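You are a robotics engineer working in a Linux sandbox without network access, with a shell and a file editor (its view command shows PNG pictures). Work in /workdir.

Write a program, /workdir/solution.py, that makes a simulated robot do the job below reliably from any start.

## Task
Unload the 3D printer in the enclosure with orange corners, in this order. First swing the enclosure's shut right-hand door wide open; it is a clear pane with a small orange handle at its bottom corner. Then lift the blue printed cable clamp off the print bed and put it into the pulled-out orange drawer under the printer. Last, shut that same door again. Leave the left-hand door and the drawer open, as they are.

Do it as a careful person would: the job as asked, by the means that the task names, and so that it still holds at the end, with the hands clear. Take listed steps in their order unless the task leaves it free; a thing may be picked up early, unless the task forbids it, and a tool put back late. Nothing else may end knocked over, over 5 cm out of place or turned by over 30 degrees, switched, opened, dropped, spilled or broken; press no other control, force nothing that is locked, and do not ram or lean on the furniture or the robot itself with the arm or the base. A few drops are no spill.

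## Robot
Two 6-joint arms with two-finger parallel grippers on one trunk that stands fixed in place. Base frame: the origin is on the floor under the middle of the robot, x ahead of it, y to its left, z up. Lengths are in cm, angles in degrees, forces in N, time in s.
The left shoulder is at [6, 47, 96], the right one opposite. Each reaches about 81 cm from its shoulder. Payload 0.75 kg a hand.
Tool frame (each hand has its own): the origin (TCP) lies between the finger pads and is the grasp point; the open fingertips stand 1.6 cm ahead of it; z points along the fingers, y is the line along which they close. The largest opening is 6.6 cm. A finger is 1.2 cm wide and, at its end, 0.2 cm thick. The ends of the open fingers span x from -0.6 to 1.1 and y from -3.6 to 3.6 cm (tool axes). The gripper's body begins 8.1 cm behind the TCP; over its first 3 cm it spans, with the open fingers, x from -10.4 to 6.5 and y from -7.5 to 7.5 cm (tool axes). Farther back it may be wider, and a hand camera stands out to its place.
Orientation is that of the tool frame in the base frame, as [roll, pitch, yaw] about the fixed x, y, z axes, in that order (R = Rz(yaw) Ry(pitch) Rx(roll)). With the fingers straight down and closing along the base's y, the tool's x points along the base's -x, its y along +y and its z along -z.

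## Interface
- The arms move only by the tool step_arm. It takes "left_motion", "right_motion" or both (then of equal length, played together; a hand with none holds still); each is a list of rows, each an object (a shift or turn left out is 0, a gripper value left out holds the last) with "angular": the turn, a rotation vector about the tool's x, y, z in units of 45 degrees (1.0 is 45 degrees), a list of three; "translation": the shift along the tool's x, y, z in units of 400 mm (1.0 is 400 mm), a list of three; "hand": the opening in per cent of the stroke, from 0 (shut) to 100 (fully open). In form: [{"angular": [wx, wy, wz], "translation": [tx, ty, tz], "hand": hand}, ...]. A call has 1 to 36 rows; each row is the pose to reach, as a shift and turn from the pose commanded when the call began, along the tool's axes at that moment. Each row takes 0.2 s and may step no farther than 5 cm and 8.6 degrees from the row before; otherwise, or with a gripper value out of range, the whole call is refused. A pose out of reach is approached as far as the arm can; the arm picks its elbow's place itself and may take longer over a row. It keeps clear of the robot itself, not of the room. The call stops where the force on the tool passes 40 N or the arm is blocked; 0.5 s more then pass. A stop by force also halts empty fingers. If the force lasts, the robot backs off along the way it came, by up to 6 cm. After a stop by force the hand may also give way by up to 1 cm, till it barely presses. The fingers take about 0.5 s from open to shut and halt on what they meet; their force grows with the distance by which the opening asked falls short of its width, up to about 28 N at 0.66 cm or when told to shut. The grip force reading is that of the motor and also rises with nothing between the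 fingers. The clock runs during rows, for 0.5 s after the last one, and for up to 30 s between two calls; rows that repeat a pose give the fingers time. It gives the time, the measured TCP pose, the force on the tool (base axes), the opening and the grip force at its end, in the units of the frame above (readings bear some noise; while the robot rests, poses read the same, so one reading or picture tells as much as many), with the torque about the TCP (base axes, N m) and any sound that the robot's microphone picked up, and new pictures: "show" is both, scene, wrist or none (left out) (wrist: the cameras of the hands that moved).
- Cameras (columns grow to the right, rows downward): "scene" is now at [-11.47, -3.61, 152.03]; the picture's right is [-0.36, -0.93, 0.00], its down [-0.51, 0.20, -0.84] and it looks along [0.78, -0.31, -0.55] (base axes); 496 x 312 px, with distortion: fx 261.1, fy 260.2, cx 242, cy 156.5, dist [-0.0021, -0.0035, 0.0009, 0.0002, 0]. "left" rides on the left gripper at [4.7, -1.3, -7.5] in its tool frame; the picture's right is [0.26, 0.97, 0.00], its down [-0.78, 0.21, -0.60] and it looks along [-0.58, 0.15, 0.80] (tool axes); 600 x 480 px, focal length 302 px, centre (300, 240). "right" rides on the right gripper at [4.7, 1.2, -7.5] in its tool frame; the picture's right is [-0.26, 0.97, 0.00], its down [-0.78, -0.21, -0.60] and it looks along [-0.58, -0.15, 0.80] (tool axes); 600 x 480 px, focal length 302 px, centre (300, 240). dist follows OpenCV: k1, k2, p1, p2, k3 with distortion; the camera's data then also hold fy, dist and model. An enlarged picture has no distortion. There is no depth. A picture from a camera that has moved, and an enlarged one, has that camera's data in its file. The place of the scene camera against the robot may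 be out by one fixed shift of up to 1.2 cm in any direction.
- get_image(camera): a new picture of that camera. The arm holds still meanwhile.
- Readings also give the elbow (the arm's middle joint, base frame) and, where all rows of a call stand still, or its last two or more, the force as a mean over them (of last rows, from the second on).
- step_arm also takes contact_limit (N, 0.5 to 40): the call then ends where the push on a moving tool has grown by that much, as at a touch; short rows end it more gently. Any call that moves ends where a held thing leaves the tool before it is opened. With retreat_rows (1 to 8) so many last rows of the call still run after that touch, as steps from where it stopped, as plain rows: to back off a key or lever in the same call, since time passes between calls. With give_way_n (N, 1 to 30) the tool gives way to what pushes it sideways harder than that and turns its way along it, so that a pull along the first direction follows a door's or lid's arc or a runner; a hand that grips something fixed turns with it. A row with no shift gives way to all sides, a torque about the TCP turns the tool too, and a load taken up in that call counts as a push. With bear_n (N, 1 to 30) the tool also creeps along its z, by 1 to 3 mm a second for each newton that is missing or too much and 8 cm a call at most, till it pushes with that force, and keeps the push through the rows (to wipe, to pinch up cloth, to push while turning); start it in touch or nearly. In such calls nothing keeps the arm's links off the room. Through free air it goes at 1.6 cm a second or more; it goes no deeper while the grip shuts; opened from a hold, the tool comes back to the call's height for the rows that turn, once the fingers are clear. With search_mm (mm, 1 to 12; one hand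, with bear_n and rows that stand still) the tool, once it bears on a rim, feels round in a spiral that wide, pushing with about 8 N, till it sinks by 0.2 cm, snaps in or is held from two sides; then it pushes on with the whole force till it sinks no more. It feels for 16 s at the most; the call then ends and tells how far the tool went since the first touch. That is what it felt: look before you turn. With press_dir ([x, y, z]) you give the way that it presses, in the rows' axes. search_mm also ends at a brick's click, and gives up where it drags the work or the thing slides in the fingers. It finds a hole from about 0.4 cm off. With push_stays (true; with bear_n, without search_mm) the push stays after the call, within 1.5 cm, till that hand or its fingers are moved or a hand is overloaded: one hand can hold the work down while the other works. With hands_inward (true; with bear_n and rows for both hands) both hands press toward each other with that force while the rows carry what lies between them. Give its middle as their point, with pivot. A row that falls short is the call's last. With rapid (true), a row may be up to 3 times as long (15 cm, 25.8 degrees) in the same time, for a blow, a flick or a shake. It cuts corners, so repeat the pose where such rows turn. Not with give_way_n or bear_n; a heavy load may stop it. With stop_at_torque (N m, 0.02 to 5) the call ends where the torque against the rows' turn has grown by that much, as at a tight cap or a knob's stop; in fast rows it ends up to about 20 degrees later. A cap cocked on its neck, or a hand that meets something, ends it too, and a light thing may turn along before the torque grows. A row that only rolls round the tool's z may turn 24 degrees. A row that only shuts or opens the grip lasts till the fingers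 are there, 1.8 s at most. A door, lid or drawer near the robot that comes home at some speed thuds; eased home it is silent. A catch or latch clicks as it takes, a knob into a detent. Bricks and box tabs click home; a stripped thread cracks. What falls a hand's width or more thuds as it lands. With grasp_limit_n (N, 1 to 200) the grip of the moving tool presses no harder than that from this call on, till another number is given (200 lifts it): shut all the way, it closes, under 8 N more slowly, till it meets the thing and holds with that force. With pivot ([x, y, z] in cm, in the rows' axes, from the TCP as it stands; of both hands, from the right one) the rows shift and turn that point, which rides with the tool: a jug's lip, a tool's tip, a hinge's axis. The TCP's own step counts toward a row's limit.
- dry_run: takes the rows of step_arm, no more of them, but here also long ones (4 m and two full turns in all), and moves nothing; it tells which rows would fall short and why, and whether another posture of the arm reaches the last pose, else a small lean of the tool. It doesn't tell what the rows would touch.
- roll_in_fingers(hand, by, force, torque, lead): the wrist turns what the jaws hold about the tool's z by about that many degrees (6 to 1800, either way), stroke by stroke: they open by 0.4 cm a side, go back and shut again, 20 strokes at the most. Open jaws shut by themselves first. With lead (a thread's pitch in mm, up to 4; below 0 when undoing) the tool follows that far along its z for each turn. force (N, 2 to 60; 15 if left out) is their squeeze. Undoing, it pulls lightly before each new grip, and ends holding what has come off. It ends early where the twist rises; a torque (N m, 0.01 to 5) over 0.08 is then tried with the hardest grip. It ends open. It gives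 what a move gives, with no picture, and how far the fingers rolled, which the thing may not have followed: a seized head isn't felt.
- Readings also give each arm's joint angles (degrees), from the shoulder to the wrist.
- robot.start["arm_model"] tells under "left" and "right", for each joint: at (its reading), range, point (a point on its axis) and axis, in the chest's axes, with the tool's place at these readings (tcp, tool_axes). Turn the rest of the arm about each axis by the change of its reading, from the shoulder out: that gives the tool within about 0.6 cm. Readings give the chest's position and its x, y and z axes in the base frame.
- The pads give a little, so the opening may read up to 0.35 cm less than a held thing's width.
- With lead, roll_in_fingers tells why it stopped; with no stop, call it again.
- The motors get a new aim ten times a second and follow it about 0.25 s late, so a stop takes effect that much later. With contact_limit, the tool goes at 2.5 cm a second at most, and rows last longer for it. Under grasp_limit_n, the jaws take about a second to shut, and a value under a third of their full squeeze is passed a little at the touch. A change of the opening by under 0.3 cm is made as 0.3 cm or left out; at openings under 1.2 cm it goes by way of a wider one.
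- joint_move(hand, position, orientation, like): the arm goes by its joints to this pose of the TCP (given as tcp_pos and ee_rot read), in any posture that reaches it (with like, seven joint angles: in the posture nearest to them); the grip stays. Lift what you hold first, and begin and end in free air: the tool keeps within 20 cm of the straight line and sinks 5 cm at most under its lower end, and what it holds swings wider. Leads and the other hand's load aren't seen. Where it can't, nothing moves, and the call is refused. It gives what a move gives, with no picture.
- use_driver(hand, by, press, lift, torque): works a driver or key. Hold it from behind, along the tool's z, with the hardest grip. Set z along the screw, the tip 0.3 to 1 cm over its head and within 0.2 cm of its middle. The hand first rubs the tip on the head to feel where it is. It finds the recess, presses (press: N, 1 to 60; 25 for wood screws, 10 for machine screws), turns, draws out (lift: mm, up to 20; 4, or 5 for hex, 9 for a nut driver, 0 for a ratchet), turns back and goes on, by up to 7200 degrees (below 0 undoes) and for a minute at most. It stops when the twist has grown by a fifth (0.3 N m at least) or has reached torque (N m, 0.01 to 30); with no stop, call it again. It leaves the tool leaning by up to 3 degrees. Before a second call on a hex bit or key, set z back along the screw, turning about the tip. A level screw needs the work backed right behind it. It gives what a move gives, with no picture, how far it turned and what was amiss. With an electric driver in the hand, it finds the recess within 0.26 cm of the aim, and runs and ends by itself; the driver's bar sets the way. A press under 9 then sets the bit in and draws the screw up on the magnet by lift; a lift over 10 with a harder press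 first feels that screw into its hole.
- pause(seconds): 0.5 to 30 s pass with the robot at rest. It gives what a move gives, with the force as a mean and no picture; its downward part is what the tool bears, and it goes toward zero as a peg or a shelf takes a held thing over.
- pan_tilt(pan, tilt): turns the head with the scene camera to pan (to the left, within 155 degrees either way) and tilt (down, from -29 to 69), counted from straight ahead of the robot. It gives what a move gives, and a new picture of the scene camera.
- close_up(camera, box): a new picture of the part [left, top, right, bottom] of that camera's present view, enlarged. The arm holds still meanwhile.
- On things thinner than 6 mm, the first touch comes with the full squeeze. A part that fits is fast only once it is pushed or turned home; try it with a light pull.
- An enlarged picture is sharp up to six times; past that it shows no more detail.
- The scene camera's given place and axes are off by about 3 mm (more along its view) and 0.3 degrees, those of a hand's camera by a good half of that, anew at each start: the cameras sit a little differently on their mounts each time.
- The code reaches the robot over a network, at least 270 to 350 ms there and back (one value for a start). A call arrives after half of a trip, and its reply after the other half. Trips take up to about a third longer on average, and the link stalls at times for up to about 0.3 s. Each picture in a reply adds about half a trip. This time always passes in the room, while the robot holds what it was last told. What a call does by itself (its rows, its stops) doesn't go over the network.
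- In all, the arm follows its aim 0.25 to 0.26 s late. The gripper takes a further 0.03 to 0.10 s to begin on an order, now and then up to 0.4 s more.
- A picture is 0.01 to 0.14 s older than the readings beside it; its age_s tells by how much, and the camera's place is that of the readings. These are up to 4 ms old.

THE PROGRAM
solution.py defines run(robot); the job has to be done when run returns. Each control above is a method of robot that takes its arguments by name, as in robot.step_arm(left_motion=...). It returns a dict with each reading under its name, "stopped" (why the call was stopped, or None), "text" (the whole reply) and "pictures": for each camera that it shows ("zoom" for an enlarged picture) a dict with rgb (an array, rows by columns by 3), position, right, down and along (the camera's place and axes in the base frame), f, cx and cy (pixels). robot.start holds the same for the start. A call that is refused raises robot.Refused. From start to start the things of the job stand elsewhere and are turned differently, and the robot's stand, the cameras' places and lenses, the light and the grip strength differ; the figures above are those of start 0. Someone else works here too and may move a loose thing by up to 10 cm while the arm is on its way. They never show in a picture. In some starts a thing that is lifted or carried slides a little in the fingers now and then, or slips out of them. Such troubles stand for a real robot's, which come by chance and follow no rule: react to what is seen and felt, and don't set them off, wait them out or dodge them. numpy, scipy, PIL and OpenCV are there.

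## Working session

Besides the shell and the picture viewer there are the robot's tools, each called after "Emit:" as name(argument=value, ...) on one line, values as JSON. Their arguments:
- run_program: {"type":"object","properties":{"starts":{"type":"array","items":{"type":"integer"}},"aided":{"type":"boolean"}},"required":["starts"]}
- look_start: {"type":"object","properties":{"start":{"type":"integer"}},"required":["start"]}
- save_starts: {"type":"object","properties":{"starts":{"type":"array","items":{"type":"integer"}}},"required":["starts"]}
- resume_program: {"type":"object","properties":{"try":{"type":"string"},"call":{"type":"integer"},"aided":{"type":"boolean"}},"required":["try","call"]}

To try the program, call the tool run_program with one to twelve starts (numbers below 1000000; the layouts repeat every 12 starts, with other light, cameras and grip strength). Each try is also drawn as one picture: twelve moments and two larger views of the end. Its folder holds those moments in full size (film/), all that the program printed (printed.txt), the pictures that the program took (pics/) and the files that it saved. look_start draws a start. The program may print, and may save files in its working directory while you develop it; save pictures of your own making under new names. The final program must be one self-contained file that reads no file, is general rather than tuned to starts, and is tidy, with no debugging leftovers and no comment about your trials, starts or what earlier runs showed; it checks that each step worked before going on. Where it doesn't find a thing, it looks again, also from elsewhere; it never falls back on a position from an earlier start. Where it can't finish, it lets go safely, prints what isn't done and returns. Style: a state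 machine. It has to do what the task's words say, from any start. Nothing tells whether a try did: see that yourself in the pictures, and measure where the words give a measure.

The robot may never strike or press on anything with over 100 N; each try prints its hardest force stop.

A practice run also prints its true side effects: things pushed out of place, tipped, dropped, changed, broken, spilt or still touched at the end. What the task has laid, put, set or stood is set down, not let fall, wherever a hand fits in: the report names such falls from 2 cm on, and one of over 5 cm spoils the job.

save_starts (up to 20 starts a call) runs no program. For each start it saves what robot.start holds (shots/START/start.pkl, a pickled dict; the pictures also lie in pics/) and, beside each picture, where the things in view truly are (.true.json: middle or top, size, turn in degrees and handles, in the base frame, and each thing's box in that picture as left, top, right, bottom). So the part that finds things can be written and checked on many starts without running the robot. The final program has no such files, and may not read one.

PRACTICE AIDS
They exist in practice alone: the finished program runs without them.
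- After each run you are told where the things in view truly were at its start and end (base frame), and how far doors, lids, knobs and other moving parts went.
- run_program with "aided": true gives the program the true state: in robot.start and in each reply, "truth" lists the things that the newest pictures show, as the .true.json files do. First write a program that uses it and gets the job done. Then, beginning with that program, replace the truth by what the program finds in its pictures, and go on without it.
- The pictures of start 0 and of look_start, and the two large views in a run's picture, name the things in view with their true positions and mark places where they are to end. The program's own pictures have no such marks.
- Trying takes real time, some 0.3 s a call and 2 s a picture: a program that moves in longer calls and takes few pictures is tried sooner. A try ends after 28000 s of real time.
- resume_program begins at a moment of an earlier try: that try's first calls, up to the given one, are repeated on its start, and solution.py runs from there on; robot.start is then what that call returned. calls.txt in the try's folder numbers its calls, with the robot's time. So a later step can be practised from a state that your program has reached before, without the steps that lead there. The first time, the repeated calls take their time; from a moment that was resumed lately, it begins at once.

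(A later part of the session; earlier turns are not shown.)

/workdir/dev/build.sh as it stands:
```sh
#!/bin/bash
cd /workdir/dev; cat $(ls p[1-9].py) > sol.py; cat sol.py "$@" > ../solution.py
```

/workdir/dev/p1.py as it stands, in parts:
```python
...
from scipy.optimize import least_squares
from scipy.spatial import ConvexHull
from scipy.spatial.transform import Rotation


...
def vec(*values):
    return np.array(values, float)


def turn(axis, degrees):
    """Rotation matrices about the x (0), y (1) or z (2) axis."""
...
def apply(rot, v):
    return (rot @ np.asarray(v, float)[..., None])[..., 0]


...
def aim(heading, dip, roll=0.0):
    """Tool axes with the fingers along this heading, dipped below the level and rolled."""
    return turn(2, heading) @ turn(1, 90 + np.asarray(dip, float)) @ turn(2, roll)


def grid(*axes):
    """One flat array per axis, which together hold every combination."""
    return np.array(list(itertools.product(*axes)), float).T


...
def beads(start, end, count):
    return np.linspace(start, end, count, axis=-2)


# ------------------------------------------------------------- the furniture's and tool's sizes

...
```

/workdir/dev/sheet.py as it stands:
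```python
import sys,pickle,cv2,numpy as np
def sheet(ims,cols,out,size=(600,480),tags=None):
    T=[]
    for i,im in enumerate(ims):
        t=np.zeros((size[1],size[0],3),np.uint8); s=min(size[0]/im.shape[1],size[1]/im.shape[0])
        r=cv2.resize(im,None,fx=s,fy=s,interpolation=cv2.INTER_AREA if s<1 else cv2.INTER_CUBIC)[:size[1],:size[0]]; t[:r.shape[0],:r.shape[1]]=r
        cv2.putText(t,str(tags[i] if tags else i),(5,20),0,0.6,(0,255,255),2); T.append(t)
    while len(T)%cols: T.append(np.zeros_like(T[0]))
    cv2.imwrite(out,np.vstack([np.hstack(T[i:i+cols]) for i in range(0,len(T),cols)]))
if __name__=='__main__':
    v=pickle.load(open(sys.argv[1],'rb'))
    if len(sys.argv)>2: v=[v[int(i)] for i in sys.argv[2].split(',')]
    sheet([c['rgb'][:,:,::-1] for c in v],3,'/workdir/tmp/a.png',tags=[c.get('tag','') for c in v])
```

View /workdir/tmp/a.png

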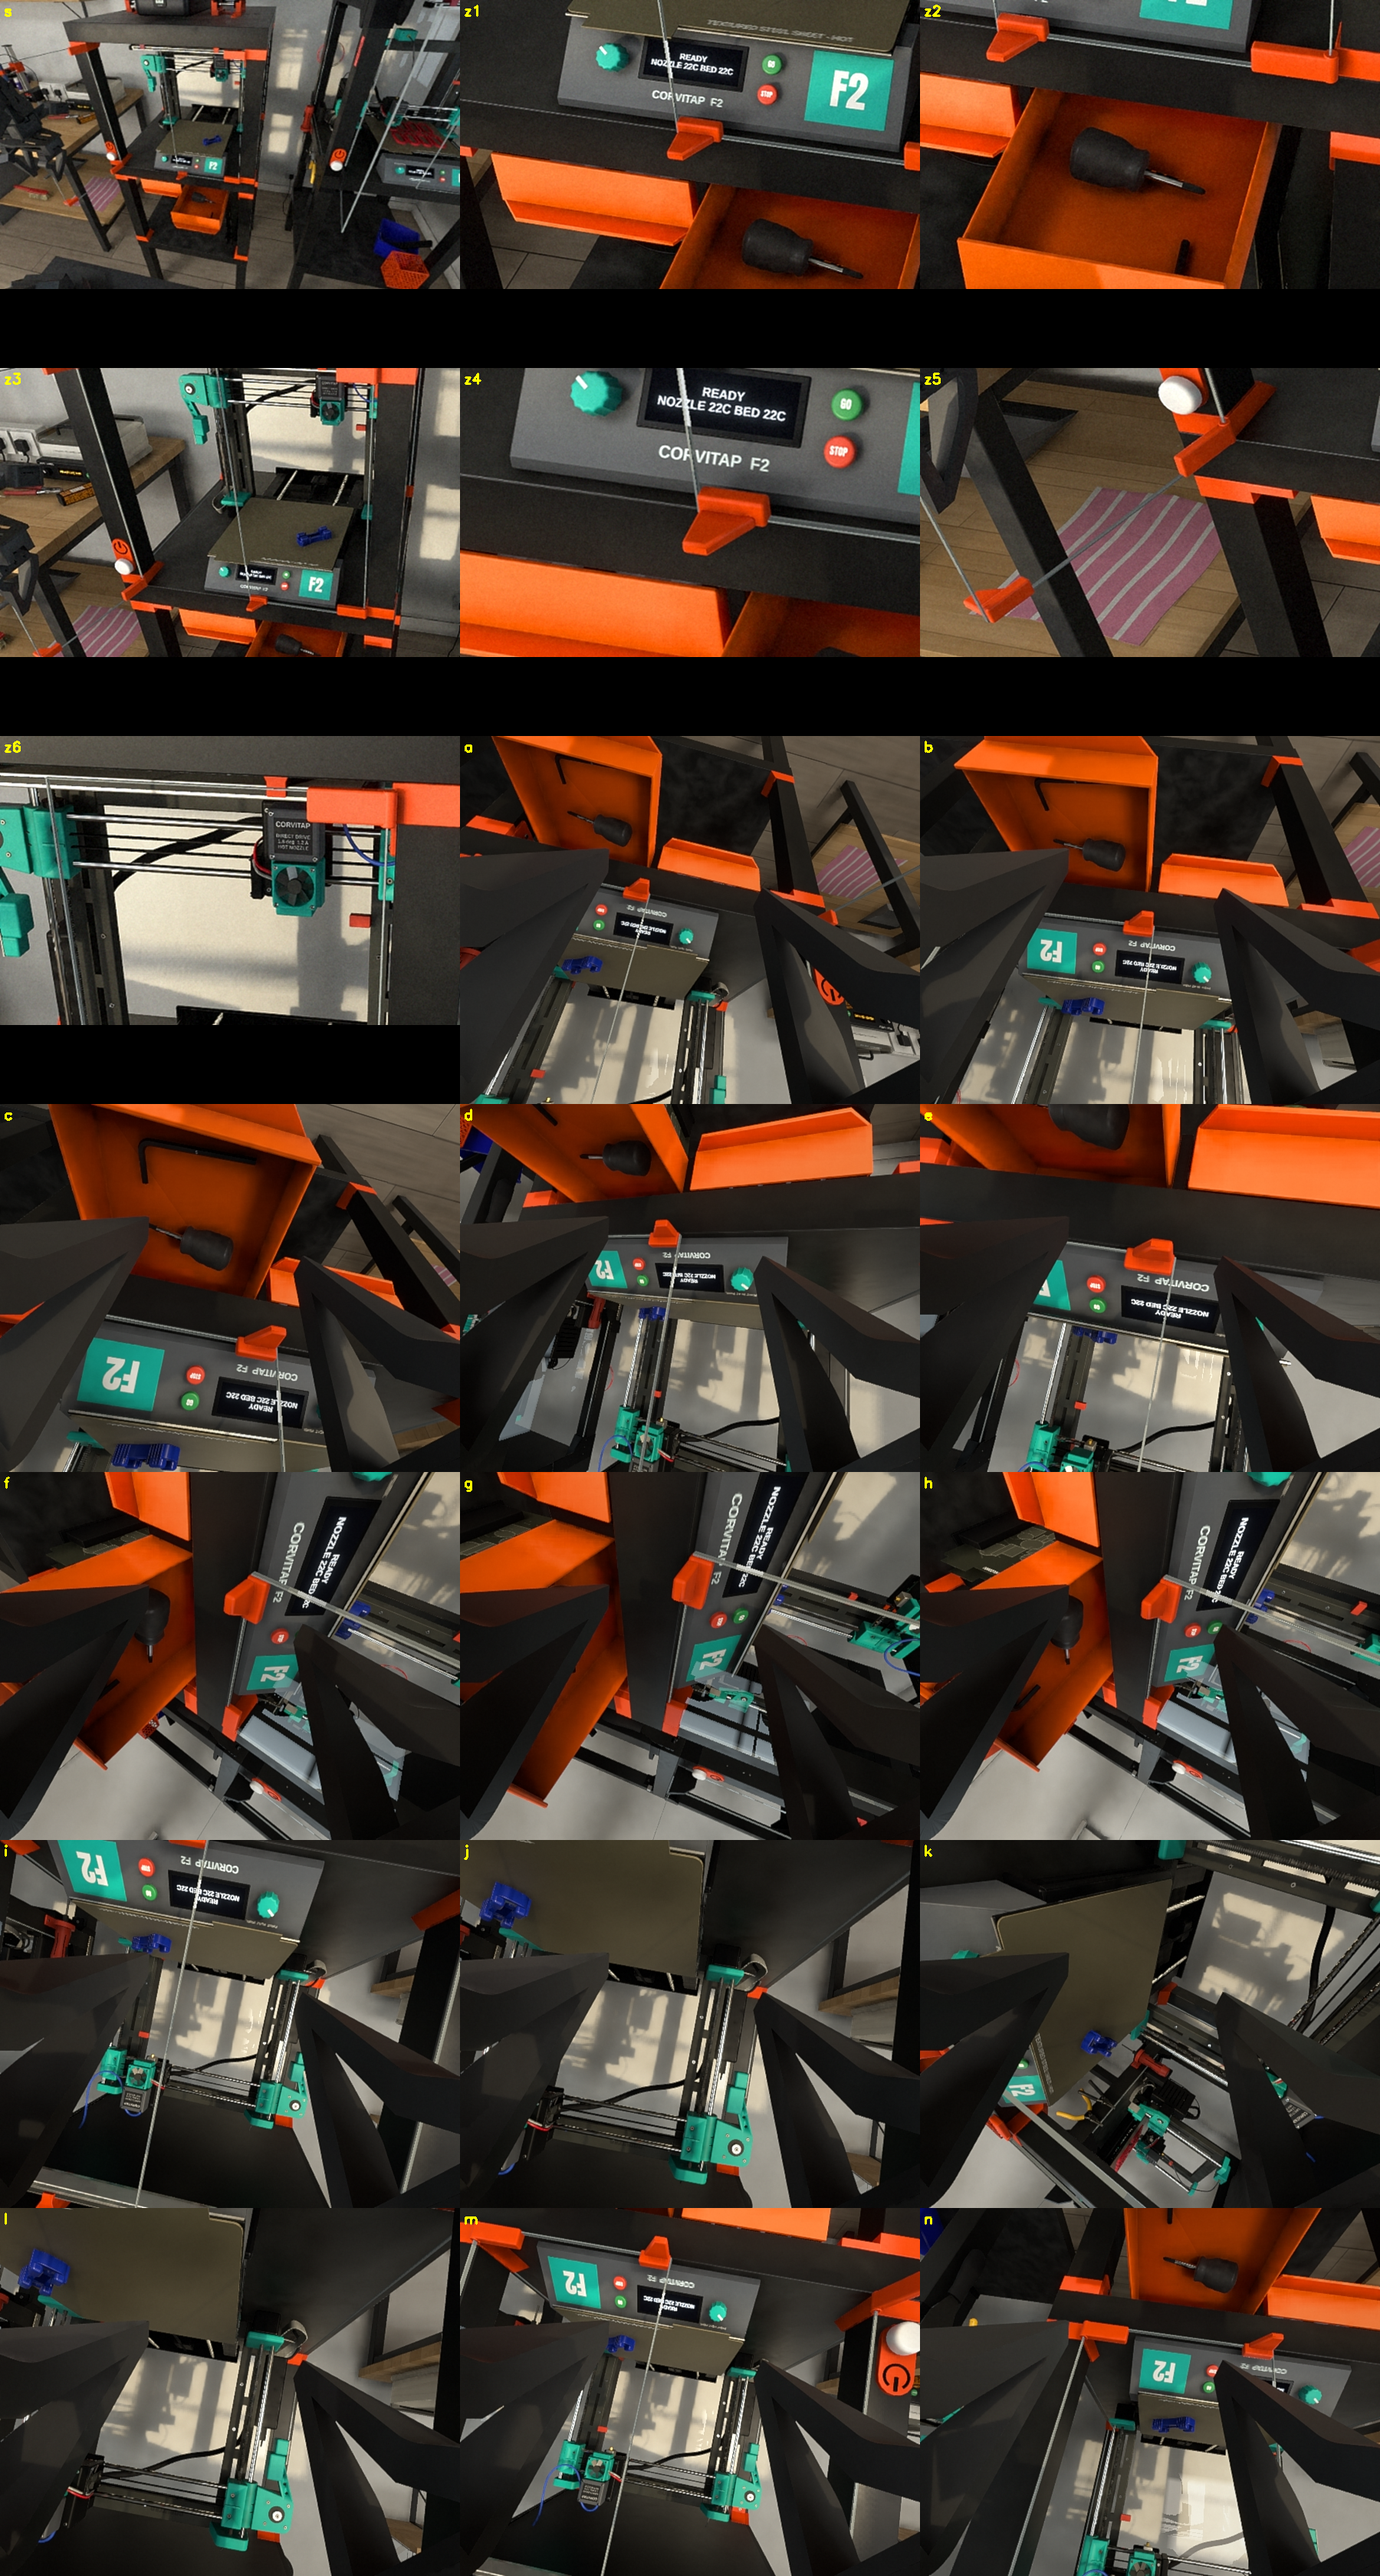

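```bash
cd /workdir; cut -c1-230 runs/005_start1/printed.txt | head -40; head -30 runs/005_start1/calls.txt | cut -c1-200; python3 -c "
import pickle
d=pickle.load(open('shots/1/start.pkl','rb'))
print(d.keys()); print(d['left_tcp_pos'],d['left_ee_rot'],d['left_joint angles'],d['head pan, tilt']); print(d['arm_model']['left'].keys()); print(d['arm_model']['left']); print({k:(v if k!='rgb' else v.shape) for k,v in d['pictures']['left'].items()})
for s in range(12):
    d=pickle.load(open(f'shots/{s}/start.pkl','rb')); print(s,d['left_tcp_pos'],d['left_joint angles'],d['right_tcp_pos'],d['right_joint angles'],d['head pan, tilt'])
"
```

```text
mv t=2.3 p=[ 20.16  50.12 116.07] off=[0.16 0.12 0.07] rot_off=[-0.3  0.1  0.2] F=[9.7 0.4 9.7] w=6.6 g=0.1 q=[-12.8 -36.    0.  101.8   0.3 114.4 -12.6] stop=None
a [-29.72 -27.59 116.79  10.19  73.51 -31.13]
mv t=8.4 p=[ 31.29  36.43 107.45] off=[-0.11  0.03  0.45] rot_off=[-0.47 -0.3   0.03] F=[1.3 1.3 7.5] w=6.6 g=0.0 q=[ 29.6 -28.1   0.  116.4  -9.8  73.9  30.8] stop=None
b [-31.75 -18.33 121.01   8.51  58.92 -24.97]
mv t=10.7 p=[ 34.44  32.56 101.54] off=[0.04 0.16 0.54] rot_off=[-0.36 -0.45  0.6 ] F=[-0.4  0.9  7. ] w=6.6 g=0.0 q=[ 31.5 -18.9   0.  120.6  -8.5  59.5  25.3] stop=None
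c [-34.54   3.35 103.98   6.26  64.54 -36.83]
mv t=13.0 p=[39.19 26.64 96.99] off=[-0.21  0.24 -0.01] rot_off=[ 0. -0. -0.] F=[-13.    8.6  -5.5] w=6.6 g=0.1 q=[ 34.4   2.8   0.  104.7  -6.3  64.4  36.7] stop=None
d [ -6.14 -26.7  134.52 -25.32  37.44  39.31]
mv t=16.2 p=[ 37.56  38.3  100.74] off=[ 0.16 -0.1  -0.26] rot_off=[-0.25  0.95 -0.07] F=[13.2 -3.7  2.4] w=6.6 g=0.1 q=[  6.1 -25.8   0.  134.1  25.6  38.  -39.4] stop=None
e [-26.69  -8.43 131.63  33.99  14.85 -41.42]
mv t=18.7 p=[43.1  31.83 95.91] off=[-0.3   0.43 -0.09] rot_off=[0.24 0.35 0.14] F=[-10.6   8.2   0.5] w=6.6 g=0.0 q=[ 26.3  -9.1   0.  132.3 -32.7  15.2  39.9] stop=None
f [-23.79 -11.41 142.2  143.77  12.94 -58.89]
mv t=23.0 p=[43.53 33.14 96.58] off=[ 0.13 -0.26 -0.42] rot_off=[-0.25  1.    0.2 ] F=[12.6 -9.  -5. ] w=6.6 g=0.0 q=[  24.1  -10.4    0.   141.6 -141.9   12.6   57.8] stop=None
g [-29.48  -0.69 148.54 159.74  44.21 -79.  ]
mv t=25.4 p=[43.56 31.38 96.  ] off=[ 0.16 -0.02  0.5 ] rot_off=[-0.22 -0.46  0.3 ] F=[ 2.9 -0.9  8.8] w=6.6 g=0.0 q=[  29.6   -1.2    0.   148.2 -159.    43.9   78.5] stop=None
h [ -17.45  -12.85  145.   -172.2    17.28  -96.38]
mv t=27.1 p=[43.01 33.63 96.47] off=[-0.39 -0.77 -1.53] rot_off=[ 0.02 -0.54  1.  ] F=[ -1.3  -0.9 -12.8] w=6.6 g=0.2 q=[  20.6  -10.1    0.   146.7 -175.8   22.3   86.6] stop=None
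i [-18.42 -33.36 130.79  14.5   28.64 -17.64]
mv t=31.7 p=[ 38.84  37.55 107.39] off=[-0.56 -0.85 -1.61] rot_off=[ 0.05 -0.41  0.96] F=[ 2.5 -1.1 -9.8] w=6.6 g=0.1 q=[ 22.6 -33.3   0.  134.1 -25.4  26.9  30.5] stop=None
j [ -2.09  -8.02 104.56  -8.88  39.07  12.53]
mv t=34.4 p=[ 50.53  42.91 108.53] off=[-0.87 -0.49 -0.47] rot_off=[-0.74 -1.5   1.  ] F=[-14.2  -2.   -7.7] w=6.6 g=0.0 q=[  3.2 -10.2   0.  108.5   7.7  35.5  -9.9] stop=None
k [ -1.39  -8.27 106.1  -15.    28.29 108.24]
mv t=38.8 p=[ 52.68  42.9  110.93] off=[-0.72 -0.5  -0.07] rot_off=[-0.88 -1.68  1.31] F=[ 4.5 -2.2  7.2] w=6.6 g=0.1 q=[   2.8  -10.1    0.   109.2   12.6   24.9 -104.3] stop=None
l [ -2.09  -8.02 104.56  -8.88  39.07  12.53]
mv t=43.1 p=[ 50.59  42.87 108.56] off=[-0.81 -0.53 -0.44] rot_off=[-0.5  -1.74  1.08] F=[-6.1 -1.2 -3.8] w=6.6 g=0.1 q=[  3.4 -10.1   0.  108.4   7.2  35.3  -9.5] stop=None
m [-21.64 -37.06 127.84  11.56  45.4  -16.46]
mv t=46.0 p=[ 35.1   37.61 108.15] off=[-0.3  -0.79 -0.85] rot_off=[-0.56 -1.73  1.41] F=[12.2 -2.1  5.3] w=6.6 g=0.0 q=[ 25.9 -37.6   0.  130.6 -18.3  43.   25.8] stop=None
n [-51.8   -7.99 102.28  21.74  64.12 -47.62]
mv t=49.1 p=[ 35.2   19.85 106.33] off=[-0.2  -0.55 -0.67] rot_off=[-0.12 -1.8   1.5 ] F=[-7.5 12.5 -8.3] w=6.6 g=0.2 q=[ 53.8  -7.5   0.  103.7 -25.   62.7  52.6] stop=None
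1 2.3 s step_arm
2 2.6 s get_image
3 3.1 s close_up
4 3.6 s close_up
5 4.1 s close_up
6 4.6 s close_up
7 5.1 s close_up
8 5.6 s close_up
9 8.4 s step_arm
10 8.7 s get_image
11 10.7 s step_arm
12 11.0 s get_image
13 13.0 s step_arm
14 13.3 s get_image
15 16.2 s step_arm
16 16.5 s get_image
17 18.7 s step_arm
18 19.0 s get_image
19 23.0 s step_arm
20 23.4 s get_image
21 25.4 s step_arm
22 25.7 s get_image
23 27.1 s step_arm
24 27.4 s get_image
25 31.7 s step_arm
26 32.0 s get_image
27 34.4 s step_arm
28 34.8 s get_image
29 38.8 s step_arm
30 39.1 s get_image
dict_keys(['stopped', 'text', 't', 'left_tcp_pos', 'left_ee_rot', 'left_wrist_force', 'left_ft_torque', 'left_grip_width', 'left_gripper_force', 'left_joint angles', 'left_elbow', 'right_tcp_pos', 'right_ee_rot', 'right_wrist_force', 'right_ft_torque', 'right_grip_width', 'right_gripper_force', 'right_joint angles', 'right_elbow', 'chest position', 'chest axes', 'head pan, tilt', 'pictures', 'arm_model'])
[27.33, 31.78, 116.67] [179.6, -0.3, -180.0] [35.6, -14.7, 0.0, 85.0, -0.1, 110.2, 35.5] [11.6, 34.6]
dict_keys(['at', 'range', 'point', 'axis', 'slides', 'tcp', 'tool_axes'])
{'at': [35.58, -14.73, 0.0, 85.02, -0.09, 110.23, 35.52], 'range': [[-175.0, 175.0], [-104.0, 70.0], [0.0, 0.0], [2.0, 178.0], [-175.0, 175.0], [-105.0, 126.0], [-175.0, 175.0]], 'point': [[6.0, 47.0, -4.8], [6.0, 47.0, 0.0], [6.0, 47.0, 0.0], [4.48, 48.09, 30.53], [19.79, 37.13, 37.28], [27.45, 31.66, 40.65], [27.38, 31.72, 30.18]], 'axis': [[0.0, 0.0, -1.0], [0.5818, 0.8133, 0.0], [0.0, 0.0, 0.0], [0.5818, 0.8133, 0.0], [-0.7656, 0.5477, -0.3374], [0.5814, 0.8136, 0.0014], [0.0064, -0.0064, 1.0]], 'slides': [False, False, False, False, False, False, False], 'tcp': [27.33, 31.78, 20.68], 'tool_axes': [[-1.0, -0.0003, 0.0056], [-0.0002, 1.0, 0.0064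], [-0.0056, 0.0064, -1.0]]}
{'position': array([ 22.73,  30.48, 124.3 ]), 'right': array([-0.2556,  0.9668,  0.0083]), 'down': array([0.7793, 0.2009, 0.5935]), 'along': array([ 0.5722,  0.1581, -0.8048]), 'f': 301.7, 'cx': 300.0, 'cy': 240.0, 'age_s': 0.016, 'rgb': (480, 600, 3)}
0 [30.03, 46.99, 116.36] [0.1, -18.9, 0.0, 89.4, -0.1, 110.0, 0.1] [27.95, -21.8, 116.66] [49.0, -0.8, 0.0, 70.2, 0.0, 111.2, 48.9] [-21.3, 33.1]
1 [27.33, 31.78, 116.67] [35.6, -14.7, 0.0, 85.0, -0.1, 110.2, 35.5] [30.04, -47.01, 115.84] [0.0, -19.3, 0.0, 90.8, 0.0, 108.9, -0.2] [11.6, 34.6]
2 [27.68, 8.79, 116.75] [60.4, 27.7, 0.0, 27.9, 0.2, 124.6, 60.4] [29.7, -19.29, 116.63] [49.5, 5.6, 0.0, 62.2, 0.0, 112.7, 49.3] [-0.7, 33.0]
3 [30.04, 47.02, 116.55] [-0.1, -18.8, 0.0, 88.9, 0.1, 110.4, -0.2] [27.86, -21.91, 116.71] [48.9, -1.1, 0.0, 70.5, 0.0, 111.1, 48.9] [-20.1, 34.4]
4 [26.8, 23.17, 116.66] [48.8, -4.4, 0.0, 74.4, 0.1, 110.6, 48.7] [30.1, -46.95, 115.81] [0.0, -19.2, 0.0, 90.8, 0.1, 108.9, -0.2] [0.7, 32.1]
5 [30.1, 47.03, 118.24] [0.0, -17.5, 0.0, 84.3, 0.0, 113.7, -0.2] [29.14, -20.15, 118.7] [49.2, 5.6, 0.0, 57.8, 0.0, 117.2, 49.1] [-3.0, 35.9]
6 [30.0, 47.02, 116.17] [-0.1, -19.1, 0.0, 89.9, 0.0, 109.6, -0.2] [29.02, -20.27, 116.63] [49.2, 3.2, 0.0, 65.4, 0.2, 112.1, 49.5] [-7.3, 37.6]
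7 [26.81, 11.11, 116.62] [59.8, 18.6, 0.0, 43.5, 0.2, 118.5, 59.8] [26.25, -12.5, 116.57] [59.6, 14.3, 0.0, 50.2, 0.0, 116.2, 59.6] [-6.6, 38.6]
8 [30.09, 46.95, 118.48] [0.2, -17.3, 0.0, 83.7, -0.1, 114.1, 0.1] [29.09, -30.11, 118.82] [36.2, -8.6, 0.0, 74.6, 0.0, 114.5, 36.1] [-26.1, 37.7]
9 [31.27, 27.81, 116.64] [37.1, -4.2, 0.0, 74.2, 0.1, 110.6, 37.0] [30.06, -47.04, 115.85] [0.0, -19.3, 0.0, 90.7, -0.1, 108.9, -0.1] [14.0, 37.9]
10 [28.46, 30.72, 116.75] [36.0, -11.9, 0.0, 82.2, -0.1, 110.2, 35.9] [30.07, -47.05, 115.83] [0.0, -19.2, 0.0, 90.7, -0.1, 108.9, -0.2] [1.1, 35.6]
11 [30.05, 46.95, 116.33] [0.1, -19.0, 0.0, 89.5, -0.1, 109.8, 0.1] [31.26, -27.88, 116.64] [37.2, -4.3, 0.0, 74.3, 0.0, 110.6, 37.1] [-17.2, 36.6]
```

```bash
cd /workdir/dev; cp p1.py old_p1.py; python3 - <<'EOF'
s=open('p1.py').read()
a=s.index("# ------------------------------------------------------------- the furniture")
head=s[:a]
body='''# ------------------------------------------------------------------------ the room and the arms

TABLE_HEIGHT = 93.0
BED_Z = 6.5
DRAWER_FLOOR_Z = -9.9
DRAWER_Y = (4.0, 20.6)
DOOR_WIDTH = 21.8
LEFT_HINGE = vec(0, 44.2, 0)

FIXED_BOXES = (
    (0.5, 55.6, -5.5, 49.7, -5.0, 0.0),         # table top
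    (0.5, 55.6, -5.5, 49.7, 43.2, 62.0),        # roof and what stands on it
    (0.5, 5.7, -5.5, 0.0, -93.0, 43.2),         # right post
    (0.5, 5.7, 44.2, 49.7, -93.0, 43.2),        # left post
    (-1.0, 0.5, 45.7, 49.0, 3.0, 11.0),         # power button
    (5.0, 55.6, -5.0, -2.0, 0.0, 43.2),         # right pane
    (5.0, 55.6, 46.2, 49.2, 0.0, 43.2),         # left pane
    (1.6, 6.0, 5.3, 32.2, 0.0, 3.5),            # printer's panel, with its keys and dial
    (2.4, 6.0, 5.3, 32.2, 0.0, 5.1),
    (4.7, 30.0, 5.3, 32.2, 0.0, BED_Z),         # print bed and its tab
    (2.6, 5.0, 21.5, 29.5, 6.2, BED_Z),
    (22.5, 31.0, 8.5, 15.0, 26.5, 43.0),        # print head
    (27.0, 37.0, -2.0, 44.0, 27.5, 43.0),       # gantry
    (28.5, 39.0, 0.0, 7.5, 0.0, 43.0),          # right column
    (28.5, 39.0, 31.5, 44.0, 0.0, 43.0),        # left column
    (-1.8, 1.0, 21.8, 38.5, -10.2, -5.4),       # shut drawer
    (4.0, 60.0, -84.0, -27.5, -93.0, 62.0),     # the black enclosure and the room its door takes
    (-6.0, 4.0, -34.0, -30.6, 3.5, 57.0),
    (-17.4, -6.0, -32.0, -28.9, 3.5, 57.0))
DOOR_BOXES = np.array([(-0.3, 0.3, -0.5, DOOR_WIDTH, 0.3, 43.2),        # pane
                       (-2.9, 0.3, 18.6, DOOR_WIDTH, 0.3, 1.7)])        # handle
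ROBOT_BOXES = ((-20.0, 21.0, -62.0, 62.0, 0.0, 84.0), (-24.0, -6.0, -9.0, 9.0, 84.0, 160.0))

UPPER_ARM, FOREARM, HAND = vec(5.955, 0, 30), 30.0, 19.97
JOINT_LEVERS = vec(1.1, 1.1, 0.8, 0.3, 0.35, 0.2)   # how far a degree moves the hand
FULL_OPENING = 6.6
FINGERTIP = 1.6
FINGER_BALLS = np.array([  # x, y beyond the pad, z, radius
    (0.25, 0.1, 1.2, 0.5), (0.2, 0.4, -0.2, 0.8), (0.1, 0.8, -2.0, 1.2), (0.0, 1.4, -4.2, 1.7),
    (0.0, 2.1, -6.5, 2.1)])
HAND_BALLS = np.array(  # the rail, the bracket, the wrist
    [(0, y, -8.6, r) for y, r in ((-5.6, 2.4), (-2.8, 2.8), (0, 3.0), (2.8, 2.8), (5.6, 2.4))]
    + [(-8.2, 0, -10.6, 2.9), (-4.8, 0, -12.0, 2.3), (0, 0, -13.0, 3.0), (0, 0, -16.5, 3.2)])
CAMERA_BALL = vec(5.3, 1.35, -8.3, 1.4)
FOREARM_RADII = vec(3.6, 3.4, 3.3, 3.3, 3.3, 3.5, 3.8, 4.2, 4.6, 5.0, 5.3)
UPPER_ARM_RADII = np.full(8, 5.3)
NO_BALLS = np.zeros((0, 4))


def box_distance(points, boxes):
    """Signed distance of each point from the nearest of the axis-aligned boxes."""
    boxes = np.asarray(boxes, np.float32).reshape(-1, 3, 2)
    points = np.moveaxis(points, -1, 0).astype(np.float32, order="C")
    best = np.full(points.shape[1:], np.inf, np.float32)
    for box in boxes:
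        x, y, z = (np.maximum(low - p, p - high) for (low, high), p in zip(box, points))
        outside = np.sqrt(np.maximum(x, 0) ** 2 + np.maximum(y, 0) ** 2 + np.maximum(z, 0) ** 2)
        best = np.minimum(best, outside + np.minimum(np.maximum(np.maximum(x, y), z), 0))
    return best


def ball_distance(points, balls):
    """Signed distance of each point from the nearest of the balls (x, y, z, radius)."""
    if not len(balls) or not points.size:
        return np.full(points.shape[:-1], np.inf)
    apart = cdist(points.reshape(-1, 3), balls[:, :3]) - balls[:, 3]
    return apart.min(1).reshape(points.shape[:-1])


class Room:
    """What is known of the enclosure and of the things in it."""

    def __init__(self, site):
        self.site = np.array(site, float)   # the enclosure's x, y, z and yaw in the base frame
        self.door = 0.0
        self.left_door = 100.0
        self.drawer_front = -13.0
        self.drawer_contents = NO_BALLS
        self.clamp_balls = NO_BALLS

    def from_base(self, points):
        return (points - self.site[:3]) @ turn(2, self.site[3])

    def to_base(self, points):
        return points @ turn(2, self.site[3]).T + self.site[:3]

    def drawer_walls(self):
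        front, (right, left) = self.drawer_front, DRAWER_Y
        return [(x0, x1, y0, y1, -10.3, -5.5) for x0, x1, y0, y1 in (
            (front, front + 0.3, right, left), (front, 1, right, right + 0.3),
            (front, 1, left - 0.3, left))]

    def distance(self, points):
        """Distance from everything but the right door and the clamp."""
        floor = (self.drawer_front - 2, 1, *DRAWER_Y, -10.3, DRAWER_FLOOR_Z)
        mirrored = ((points - LEFT_HINGE) * vec(1, -1, 1)) @ turn(2, self.left_door)
        return np.min([box_distance(points, [*FIXED_BOXES, *self.drawer_walls(), floor]),
                       box_distance(mirrored, DOOR_BOXES) - 0.3,
                       box_distance(self.to_base(points), ROBOT_BOXES),
                       ball_distance(points, self.drawer_contents)], axis=0)


def links(q):
    """Elbow and wrist, seen from the shoulder, and the tool's axes at joint angles q."""
    upper = turn(2, q[..., 0]) @ turn(1, q[..., 1])
    fore = upper @ turn(1, q[..., 2])
    elbow = upper @ UPPER_ARM
    tool = fore @ turn(2, q[..., 3]) @ turn(1, q[..., 4]) @ turn(2, q[..., 5])
    return elbow, elbow + FOREARM * fore[..., 2], tool


def forward(q):
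    """The TCP, seen from the shoulder, and the tool's axes at joint angles q."""
    _, wrist, rot = links(np.asarray(q, float))
    return wrist + HAND * rot[..., 2], rot


def inverse(tcp, rot):
    """Joint angles for tool poses that are given from the shoulder."""
    w = tcp - HAND * rot[..., 2]
    upper, kink = np.linalg.norm(UPPER_ARM), np.arctan2(UPPER_ARM[0], UPPER_ARM[2])
    cosine = ((w ** 2).sum(-1) - upper ** 2 - FOREARM ** 2) / (2 * upper * FOREARM)
    bend = np.arccos(np.clip(cosine, -1, 1))
    lift = (np.arctan2(np.hypot(w[..., 0], w[..., 1]), w[..., 2])
            - np.arctan2(FOREARM * np.sin(bend), upper + FOREARM * np.cos(bend)))
    waist = np.arctan2(w[..., 1], w[..., 0])
    m = turn(1, -np.degrees(lift + bend)) @ turn(2, -np.degrees(waist)) @ rot
    return np.degrees(np.stack([
        waist, lift - kink, bend + kink, np.arctan2(m[..., 1, 2], m[..., 0, 2]),
        np.arccos(np.clip(m[..., 2, 2], -1, 1)), np.arctan2(m[..., 2, 1], -m[..., 2, 0])], -1))


class ArmModel:
    """An arm's poses and clearances in the enclosure's frame, in true joint angles."""

    def __init__(self, room, shoulder, limits):
        self.room, self.shoulder = room, shoulder
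        self.low, self.high = limits[:, 0] + 8, limits[:, 1] - 8
        self.low[4] = 14            # the wrist stays bent one way, off its singular posture
        self.low[2] = 22            # the elbow is never quite straight
        self.load = NO_BALLS        # what the hand holds, in the tool's frame
        self.other_arm = NO_BALLS   # the idle arm

    def pose(self, q):
        tcp, rot = forward(q)
        return self.room.from_base(self.shoulder + tcp), turn(2, -self.room.site[3]) @ rot

    def solve(self, tcp, rot):
        """Joint angles for tool poses; NaN where a pose is out of reach."""
        q = inverse(self.room.to_base(tcp) - self.shoulder, turn(2, self.room.site[3]) @ rot)
        return np.where(((q < self.low) | (q > self.high)).any(-1, keepdims=True), np.nan, q)

    def balls(self, q, opening):
        """Balls round the fingers, the load, the hand, the forearm and the upper arm, in order."""
        elbow, wrist, rot = links(q)
        finger = FINGER_BALLS + vec(0, opening / 2, 0, 0)
        camera = CAMERA_BALL * vec(1, -np.sign(self.shoulder[1]), 1, 1)
        tool = np.r_[finger, finger * vec(1, -1, 1, 1), self.load, HAND_BALLS, [camera]]
        centres = np.concatenate([
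            wrist[:, None] + (tool[:, :3] + vec(0, 0, HAND)) @ rot.transpose(0, 2, 1),
            beads(wrist, elbow, len(FOREARM_RADII)),
            beads(elbow * 7 / 8, elbow * 0, len(UPPER_ARM_RADII))], 1)
        return (self.room.from_base(centres + self.shoulder),
                np.r_[tool[:, 3], FOREARM_RADII, UPPER_ARM_RADII])

    def clearance(self, q, opening, door=None, working=False):
        """Least gap to the surroundings for each posture; -inf for one that is out of reach.

        The fingers of a working hand are meant to be at the door or the clamp, and may come
        closer to other things than the rest of the arm.
        """
        shape = q.shape[:-1]
        door = np.broadcast_to(self.room.door if door is None else door, shape).ravel()
        q = q.reshape(-1, 6)
        result = np.full(len(q), -np.inf)
        valid = ~np.isnan(q[:, 0])
        points, radii = self.balls(q[valid], opening)
        gap = np.minimum(self.room.distance(points), ball_distance(points, self.other_arm) - 2)
        work_gap = np.minimum(box_distance(points @ turn(2, door[valid]), DOOR_BOXES),
                              ball_distance(points, self.room.clamp_balls))
        fingers = 2 * len(FINGER_BALLS)
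        if working:
            work_gap[:, :fingers] = np.inf
            gap[:, :fingers] += np.tile(vec(1.5, 1.3, 1.2, 0.8, 0.4), 2)
            gap[:, fingers:fingers + len(self.load)] = np.inf
        gap = np.minimum(gap, work_gap)
        tool = fingers + len(self.load) + len(HAND_BALLS) + 1
        gap[:, :tool] = np.minimum(gap[:, :tool], self.own_gap(points, radii, tool))
        result[valid] = (gap - radii).min(1)
        return result.reshape(shape)

    @staticmethod
    def own_gap(centres, radii, tool):
        """Distance of the tool's balls from the arm's own links, from mid-forearm to its foot."""
        own = np.concatenate([centres[:, tool + 5::2], centres[:, -1:] - vec(0, 0, 9)], 1)
        own_radii = np.r_[radii[tool + 5::2], 9.0] - 2
        squares = ((centres[:, :tool] ** 2).sum(-1)[..., None] + (own ** 2).sum(-1)[:, None]
                   - 2 * centres[:, :tool] @ own.transpose(0, 2, 1))
        return (np.sqrt(np.maximum(squares, 0)) - own_radii).min(-1)
'''
head=head.replace("from scipy.spatial import ConvexHull\n","from scipy.spatial import ConvexHull\nfrom scipy.spatial.distance import cdist\n")
open('p1.py','w').write(head+body)
EOF
cat > p3.py <<'EOF'


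# ------------------------------------------------------------------------------------ planning

class Setback(Exception):
    """A step has not worked."""


def travel(a, b):
    """Roughly how far the hand moves between two postures."""
    return np.linalg.norm((b - a) * JOINT_LEVERS, axis=-1)


def densify(path, step=1.0):
    """The same joint path, with a posture at least every so many cm of travel."""
    pieces = [np.linspace(a, b, int(travel(a, b) / step) + 2)[1:] for a, b in zip(path, path[1:])]
    return np.concatenate([[path[0]], *pieces])


class Router:
    """Finds a joint path through free air by growing a random tree from each end."""

    def __init__(self, arm, start, goal, opening, margin):
        self.arm, self.opening, self.margin = arm, opening, margin
        self.ends = np.array([start, goal])
        self.end_gaps = arm.clearance(self.ends, opening)
        self.random = np.random.default_rng(0)

    def free_part(self, a, b):
        """The postures from a toward b up to the first tight one, and whether b is reached."""
        q = densify([a, b], 1.5)
        near_ends = self.end_gaps - 0.2 + 0.12 * travel(q[:, None], self.ends)
        free = self.arm.clearance(q, self.opening) >= np.minimum(self.margin, near_ends.min(1))
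        return (q, True) if free.all() else (q[:free.argmin()], False)

    def grow(self, tree, target):
        nearest = travel(np.array([branch[-1] for branch in tree]), target).argmin()
        part, whole = self.free_part(tree[nearest][-1], target)
        for posture in [*part[5:-1:5], *part[-1:]] if whole or len(part) > 1 else []:
            tree.append([*tree[nearest], posture])
        return whole

    def search(self, rounds=400):
        if self.free_part(*self.ends)[1]:
            return list(self.ends)
        trees = [[[end]] for end in self.ends]
        for count in range(rounds):
            spread = vec(30, 40, 40, 40, 40, 40) * min(0.3 + count / 100, 1.5)
            target = self.random.uniform(np.maximum(self.ends.min(0) - spread, self.arm.low),
                                         np.minimum(self.ends.max(0) + spread, self.arm.high))
            grown, other = trees[count % 2], trees[1 - count % 2]
            self.grow(grown, target)
            if self.grow(other, grown[-1][-1]):
                return self.shorten(trees[0][-1] + trees[1][-1][-2::-1])
        return None

    def shorten(self, path):
        for _ in range(60):
            steps = np.sort(self.random.uniform(0, len(path) - 1, 2))
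            i, j = steps.astype(int)
            a, b = (path[k] + (path[k + 1] - path[k]) * (s - k) for k, s in zip((i, j), steps))
            if i < j and self.free_part(a, b)[1]:
                path = [*path[:i + 1], a, b, *path[j + 1:]]
        return path


def route(arm, start, goal, opening):
    """A joint path between two postures that keeps as well clear of things as it can."""
    for margin in (3.2, 2.2, 1.4):
        path = Router(arm, start, goal, opening, margin).search()
        if path is not None:
            return path
    raise Setback("there is no free way for the arm")


def smoothness(q):
    """A penalty for paths (along the first axis) on which a joint has to whirl."""
    jump = np.abs(np.diff(q, axis=0)).max((0, -1))
    return np.nan_to_num(np.maximum(jump - 15, 0) / 10, nan=np.inf)


class Hold:
    """A way of working the door.

    Its settings are the hand's slant to the door, its dip, its roll and its height.
    """

    def __init__(self, point, facing, contact, opening, retreat, slants, dips, rolls, heights):
        self.point, self.facing, self.contact = point, facing, contact
        self.opening, self.retreat = opening, retreat
        first, last, *rest = grid(slants, slants, dips, rolls, heights)
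        self.choices = np.array([[first, *rest], [last, *rest]]).transpose(2, 0, 1)

    def pose(self, angle, setting, away=0.0):
        """The tool's pose with the door at this angle; away is 1 where it stands off."""
        slant, dip, roll, height = np.moveaxis(setting, -1, 0)
        rot, door = aim(angle + self.facing + slant, dip, roll), turn(2, angle)
        point = self.point + np.multiply.outer(height, vec(0, 0, 1))
        point = point + np.multiply.outer(away, self.retreat)
        return apply(door, point) - apply(rot, self.contact), rot


PINCH = Hold(vec(-1.75, 20.85, 0), 0, vec(0.25, 0, 0.7), 3.2, vec(-4.5, 0, 1.0),
             range(-30, 31, 10), (14, 18, 22), (-90, 90), (0.74,))
CAGE = Hold(vec(0, 20.4, 0), -90, vec(0, 0, 0), FULL_OPENING, vec(0, 6.0, 0),
            range(-36, 37, 12), (15, 27, 40), (0, 180), (6, 10, 15))
PUSH = Hold(vec(-0.4, 19.0, 0), 0, vec(0.25, 0, FINGERTIP), 0.0, vec(-4.0, 0, 0),
            range(-45, 46, 15), (15, 27, 40), (-90, 0, 90), (4, 8))


class Swing:
    """The best settings of a hold for turning the door from one angle to another."""

    def __init__(self, arm, hold, start, end):
        self.arm, self.hold, self.start, self.end = arm, hold, start, end
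        count = int(abs(end - start) / 10) + 2
        share = np.r_[0, np.linspace(0, 1, count), 1][:, None]
        away = np.r_[1, np.zeros(count), 1][:, None]
        angles = start + (end - start) * share
        first, last = hold.choices.transpose(1, 0, 2)
        q = arm.solve(*hold.pose(angles, first + (last - first) * share[..., None], away))
        scores = -smoothness(q) - 0.008 * (np.abs(first[:, 0]) + np.abs(last[:, 0]))
        if hold is PINCH:
            scores -= 0.02 * np.abs(last - first)[:, 0]
        usable = np.isfinite(scores)
        gaps = arm.clearance(q[:, usable], hold.opening, angles, working=True).min(0)
        bend = q[:, usable, 4].min(0)
        scores[usable] += np.minimum(gaps, 2.5) + np.minimum(bend - 30, 0) / 20
        self.score, self.settings = scores.max(), hold.choices[scores.argmax()]

    def pose(self, angle, away=0.0):
        share = np.clip((angle - self.start) / (self.end - self.start), 0, 1)
        first, last = self.settings
        return self.hold.pose(angle, first + np.multiply.outer(share, last - first), away)


def best_swing(arms, hold, start, ends):
    swing = max((Swing(arm, hold, start, end) for arm in arms for end in ends),
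                key=lambda candidate: candidate.score)
    if swing.score < -1.5:
        raise Setback("no arm can follow the door")
    return swing
EOF
cat > t1.py <<'EOF'
from sol import *
import pickle,time
np.set_printoptions(precision=1,suppress=True,linewidth=200)
LIM=np.array([[-175,175],[-104,70],[2,178],[-175,175],[-105,126],[-175,175]],float)
STANDS=[(54.4,-19.6),(49.4,-19.6),(49.4,-14.6),(49.4,-9.6),(44.4,-24.6),(44.4,5.4),(49.4,10.4)]
def arm(h,s):
    r=Room((*s,93,0)); r.left_door=105; r.drawer_front=-12.75
    return ArmModel(r,vec(6,47 if h=='L' else -47,96),LIM.copy())
if __name__=='__main__':
    for s in STANDS:
        for h in 'LR':
            if (h=='R')!=(s[1]<0): continue
            m=arm(h,s); t=time.time()
            for name,hold,rng in (('pinch',PINCH,[(0,e) for e in (30,45,60,75,90)]),('cage',CAGE,[(e,128) for e in (30,45,60,75,90)]),('push',PUSH,[(e,-3) for e in (30,45,60,75,90)])):
                o=''
                for a,b in rng:
                    w=Swing(m,hold,a,b); o+=f' | {w.score:.1f} '+','.join('%d'%v for v in (w.settings[0,0],*w.settings[1]))
                print(s,h,name,o)
            print(round(time.time()-t,1))
EOF
./build.sh; python3 t1.py
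```

```text
(54.4, -19.6) R pinch  | 2.1 0,0,22,-90,0 | 1.7 0,-10,22,-90,0 | 1.5 0,-20,22,-90,0 | -28.8 -10,30,22,-90,0 | -29.5 -10,-20,22,-90,0
(54.4, -19.6) R cage  | -inf -36,-36,15,0,6 | 2.0 24,-36,15,0,6 | 2.2 0,-36,15,0,6 | 2.2 0,-36,15,0,6 | 2.2 0,-36,15,0,6
(54.4, -19.6) R push  | 2.4 -15,0,15,-90,4 | 2.3 -15,0,15,0,4 | 2.3 -30,0,15,-90,4 | 2.1 -45,0,15,-90,4 | -0.2 0,30,40,90,8
0.3
(49.4, -19.6) R pinch  | 2.2 0,0,22,-90,0 | 1.9 0,-10,22,-90,0 | 1.8 -10,-20,22,-90,0 | 1.2 -10,-30,22,-90,0 | -29.8 0,30,22,90,0
(49.4, -19.6) R cage  | -inf -36,-36,15,0,6 | 2.0 24,-36,15,0,6 | 2.2 0,-36,15,0,6 | 2.2 0,-36,15,0,6 | 2.2 0,-36,15,0,6
(49.4, -19.6) R push  | 2.5 0,0,15,-90,4 | 2.4 -15,0,15,-90,4 | 2.3 -30,0,15,-90,4 | 2.1 -45,0,15,-90,4 | -0.5 0,30,40,90,8
0.4
(49.4, -14.6) R pinch  | 1.9 10,0,22,-90,0 | 1.6 10,0,22,-90,0 | 1.4 10,-10,22,-90,0 | 1.0 10,-30,22,-90,0 | -31.2 10,30,22,-90,0
(49.4, -14.6) R cage  | -inf -36,-36,15,0,6 | 2.0 36,-24,15,0,6 | 2.2 12,-24,15,0,6 | 2.3 0,-24,15,0,6 | 2.3 0,-24,15,0,6
(49.4, -14.6) R push  | 2.4 -15,0,15,-90,4 | 2.4 0,15,15,-90,4 | 2.3 -30,0,15,0,4 | 2.1 -45,0,15,-90,4 | 2.0 -45,15,15,-90,4
0.3
(49.4, -9.6) R pinch  | 1.6 20,10,22,-90,0 | 1.5 20,0,22,-90,0 | 1.3 20,-10,22,-90,0 | 0.9 20,-20,22,-90,0 | -inf -30,-30,14,-90,0
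(49.4, -9.6) R cage  | -inf -36,-36,15,0,6 | -inf -36,-36,15,0,6 | 2.2 24,-12,15,0,10 | 2.3 0,-24,15,0,6 | 2.3 0,-24,15,0,6
(49.4, -9.6) R push  | 2.4 0,15,15,-90,8 | 2.3 -15,15,15,-90,8 | 2.3 -15,15,15,0,8 | 2.1 -30,15,15,-90,8 | 2.0 -45,15,15,-90,8
0.3
(44.4, -24.6) R pinch  | 2.3 -10,-10,22,-90,0 | 2.3 -10,-10,22,-90,0 | 2.2 -20,-20,22,90,0 | -27.5 -30,-10,22,-90,0 | -27.2 -30,-20,22,90,0
(44.4, -24.6) R cage  | 0.4 24,-36,27,180,10 | 0.5 12,-36,27,180,15 | 0.6 0,-36,27,180,15 | 0.6 0,-36,27,180,15 | 0.6 0,-36,27,180,15
(44.4, -24.6) R push  | 2.5 0,0,15,-90,4 | 2.4 -15,0,15,-90,4 | 2.4 -15,0,15,-90,4 | 2.2 -30,0,15,-90,4 | -0.8 -30,45,40,-90,8
0.5
(44.4, 5.4) L pinch  | 2.2 0,0,22,-90,0 | 2.0 0,0,22,90,0 | 1.9 0,-10,22,-90,0 | -inf -30,-30,14,-90,0 | -inf -30,-30,14,-90,0
(44.4, 5.4) L cage  | 1.2 36,-36,15,0,6 | 1.4 12,-36,15,0,6 | 1.5 0,-36,15,0,6 | 1.5 0,-36,15,0,6 | 1.3 -24,-36,15,0,6
(44.4, 5.4) L push  | 2.5 0,0,15,-90,8 | 2.5 0,0,15,-90,8 | 2.4 -15,0,15,-90,4 | 2.2 -30,0,27,-90,4 | -inf -45,-45,15,-90,4
0.3
(49.4, 10.4) L pinch  | 2.0 0,0,22,90,0 | 2.0 10,10,22,90,0 | 1.9 10,0,22,90,0 | 1.3 0,-30,22,-90,0 | -inf -30,-30,14,-90,0
(49.4, 10.4) L cage  | -2.6 36,-36,27,0,15 | 2.0 24,-36,15,0,6 | 2.2 0,-36,15,0,15 | 2.2 0,-36,15,0,6 | 2.2 0,-36,15,0,6
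(49.4, 10.4) L push  | 2.4 0,0,27,90,4 | 2.4 0,0,27,90,4 | 2.4 0,0,27,90,4 | 2.3 -30,0,15,-90,4 | 1.9 -45,0,27,-90,4
0.3
```

```bash
cd /workdir/dev; cat g4.py | head -50; timeout 100 python3 g4.py 2>&1 | tail -40
```

```text
from model import *
from sheet import sheet
G,C=pickle.load(open('ba.pkl','rb')); C={v['tag']:Cam(v,o,R) for v,o,R in C}
V={v['tag']:v for v in pickle.load(open('../runs/005_start1/views.pkl','rb'))}
def zc(t):
    c=Cam(V[t]); c.o=C['5z1'].o; c.R=C['5z1'].R; return c
B=[box(23,31,8.8,14.8,27,39),box(27,36,-.5,43,28,37),box(29,38,.5,7,0,43),box(29,38,32,38.5,0,43),box(.6,55.6,-5.4,49.6,43.3,48.3),box(5,60,-83,-28,-1,3.8),box(5,10,-33,-28,3.8,56),box(0,-22,-.2,.2,0,52)@Rz(-9).T+A(4.6,-33,3.9),box(2,6,5.5,32,0,5.5)]
ims=[]
for c in [C['4h'],C['4e'],zc('z6'),zc('s'),C['5d'],C['4a']]:
    sc=600/c.size[0]; im=cv2.resize(c.pic['rgb'][:,:,::-1],None,fx=sc,fy=sc); im=(255*(im/255.)**.7).astype(np.uint8)
    for n,b in enumerate(B):
        for i in range(8):
            for j in range(i):
                if bin(i^j).count('1')==1 and min((b[[i,j]]-c.o)@c.R[:,2])>1: cv2.line(im,*[tuple((q*sc).astype(int).tolist()) for q in c.proj(b[[i,j]])],[(0,255,255),(255,0,255),(255,255,0)][min(n,2)],1)
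    ims.append(im)
sheet(ims,3,'../tmp/a.png')
```

```bash
cd /workdir/dev; cat g3.py | head -50; timeout 100 python3 g3.py 2>&1 | tail -40
```

```text
from model import *
from scipy.optimize import least_squares
G,C=pickle.load(open('ba.pkl','rb'))
def fk(h,q):
    R1=Rz(q[0]); R2=R1@Ry(q[1]); R3=R2@Ry(q[2]); R=R3@Rz(q[3])@Ry(q[4])@Rz(q[5])
    return SH[h]+R2@A(5.955,0,30)+R3@A(0,0,30)+R@A(0,0,19.97),R
for run,h in(('4','right'),('5','left')):
    D=[]
    for v,o,R in C:
        if v['tag'][0]==run and 'p' in v:
            c=Cam(v); D.append((ik(h,v['p'],v['R']),o+R@c.R.T@(v['p']-c.o)+v['P'],R@c.R.T@v['R']))
    for name,sg in(('off',[3]*6+[1e-3]*3+[1e-3]*3+[.1]*3),('off+tool',[3]*6+[.3]*3+[.3]*3+[.1]*3),('off+tool+base',[3]*6+[1]*3+[2]*3+[1]*3)):
        def res(x,raw=False):
            out=[]
            for q,p,R in D:
                pp,RR=fk(h,q+x[:6]); pp=pp+RR@x[6:9]+x[12:15]; RR=RR@from_rv(x[9:12]); out.append(np.r_[pp-p,rv(RR@R.T)])
            if raw: return np.array(out)
            return np.r_[(np.array(out)/A(.1,.1,.1,.3,.3,.3)).ravel(),x/sg]
        x=least_squares(res,np.zeros(15)).x; print(run,name,x,'rms',res(x,True).std(0))
4 off [-0.74 -0.37 -0.01  2.96 -1.67  1.53 -0.    0.    0.    0.    0.    0.   -0.    0.17  0.14] rms [0.16 0.25 0.19 0.13 0.13 0.15]
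4 off+tool [-0.44 -0.75  0.54  3.04 -1.43  1.72 -0.4   0.1   0.33 -0.03  0.13  0.02 -0.05  0.08  0.08] rms [0.05 0.1  0.06 0.16 0.16 0.18]
4 off+tool+base [-0.84 -0.04 -0.05  2.91 -1.78  1.19 -0.41  0.1   0.69 -0.02  0.14  0.53 -0.76 -0.06  0.59] rms [0.06 0.08 0.04 0.1  0.13 0.21]
5 off [ 0.42 -0.41  0.55 -1.59 -1.72  3.01 -0.    0.   -0.    0.    0.    0.   -0.34  0.05  0.19] rms [0.08 0.11 0.11 0.17 0.2  0.17]
5 off+tool [ 0.28 -0.38  0.54 -1.67 -2.13  2.94  0.1   0.27 -0.12 -0.24  0.39  0.03 -0.3  -0.03  0.09] rms [0.06 0.04 0.1  0.12 0.18 0.12]
5 off+tool+base [ 0.51  0.12  0.07 -1.63 -2.14  2.15  0.02  0.24  0.22 -0.17  0.37  0.95 -0.84  0.05  0.3 ] rms [0.04 0.02 0.03 0.09 0.17 0.12]
```

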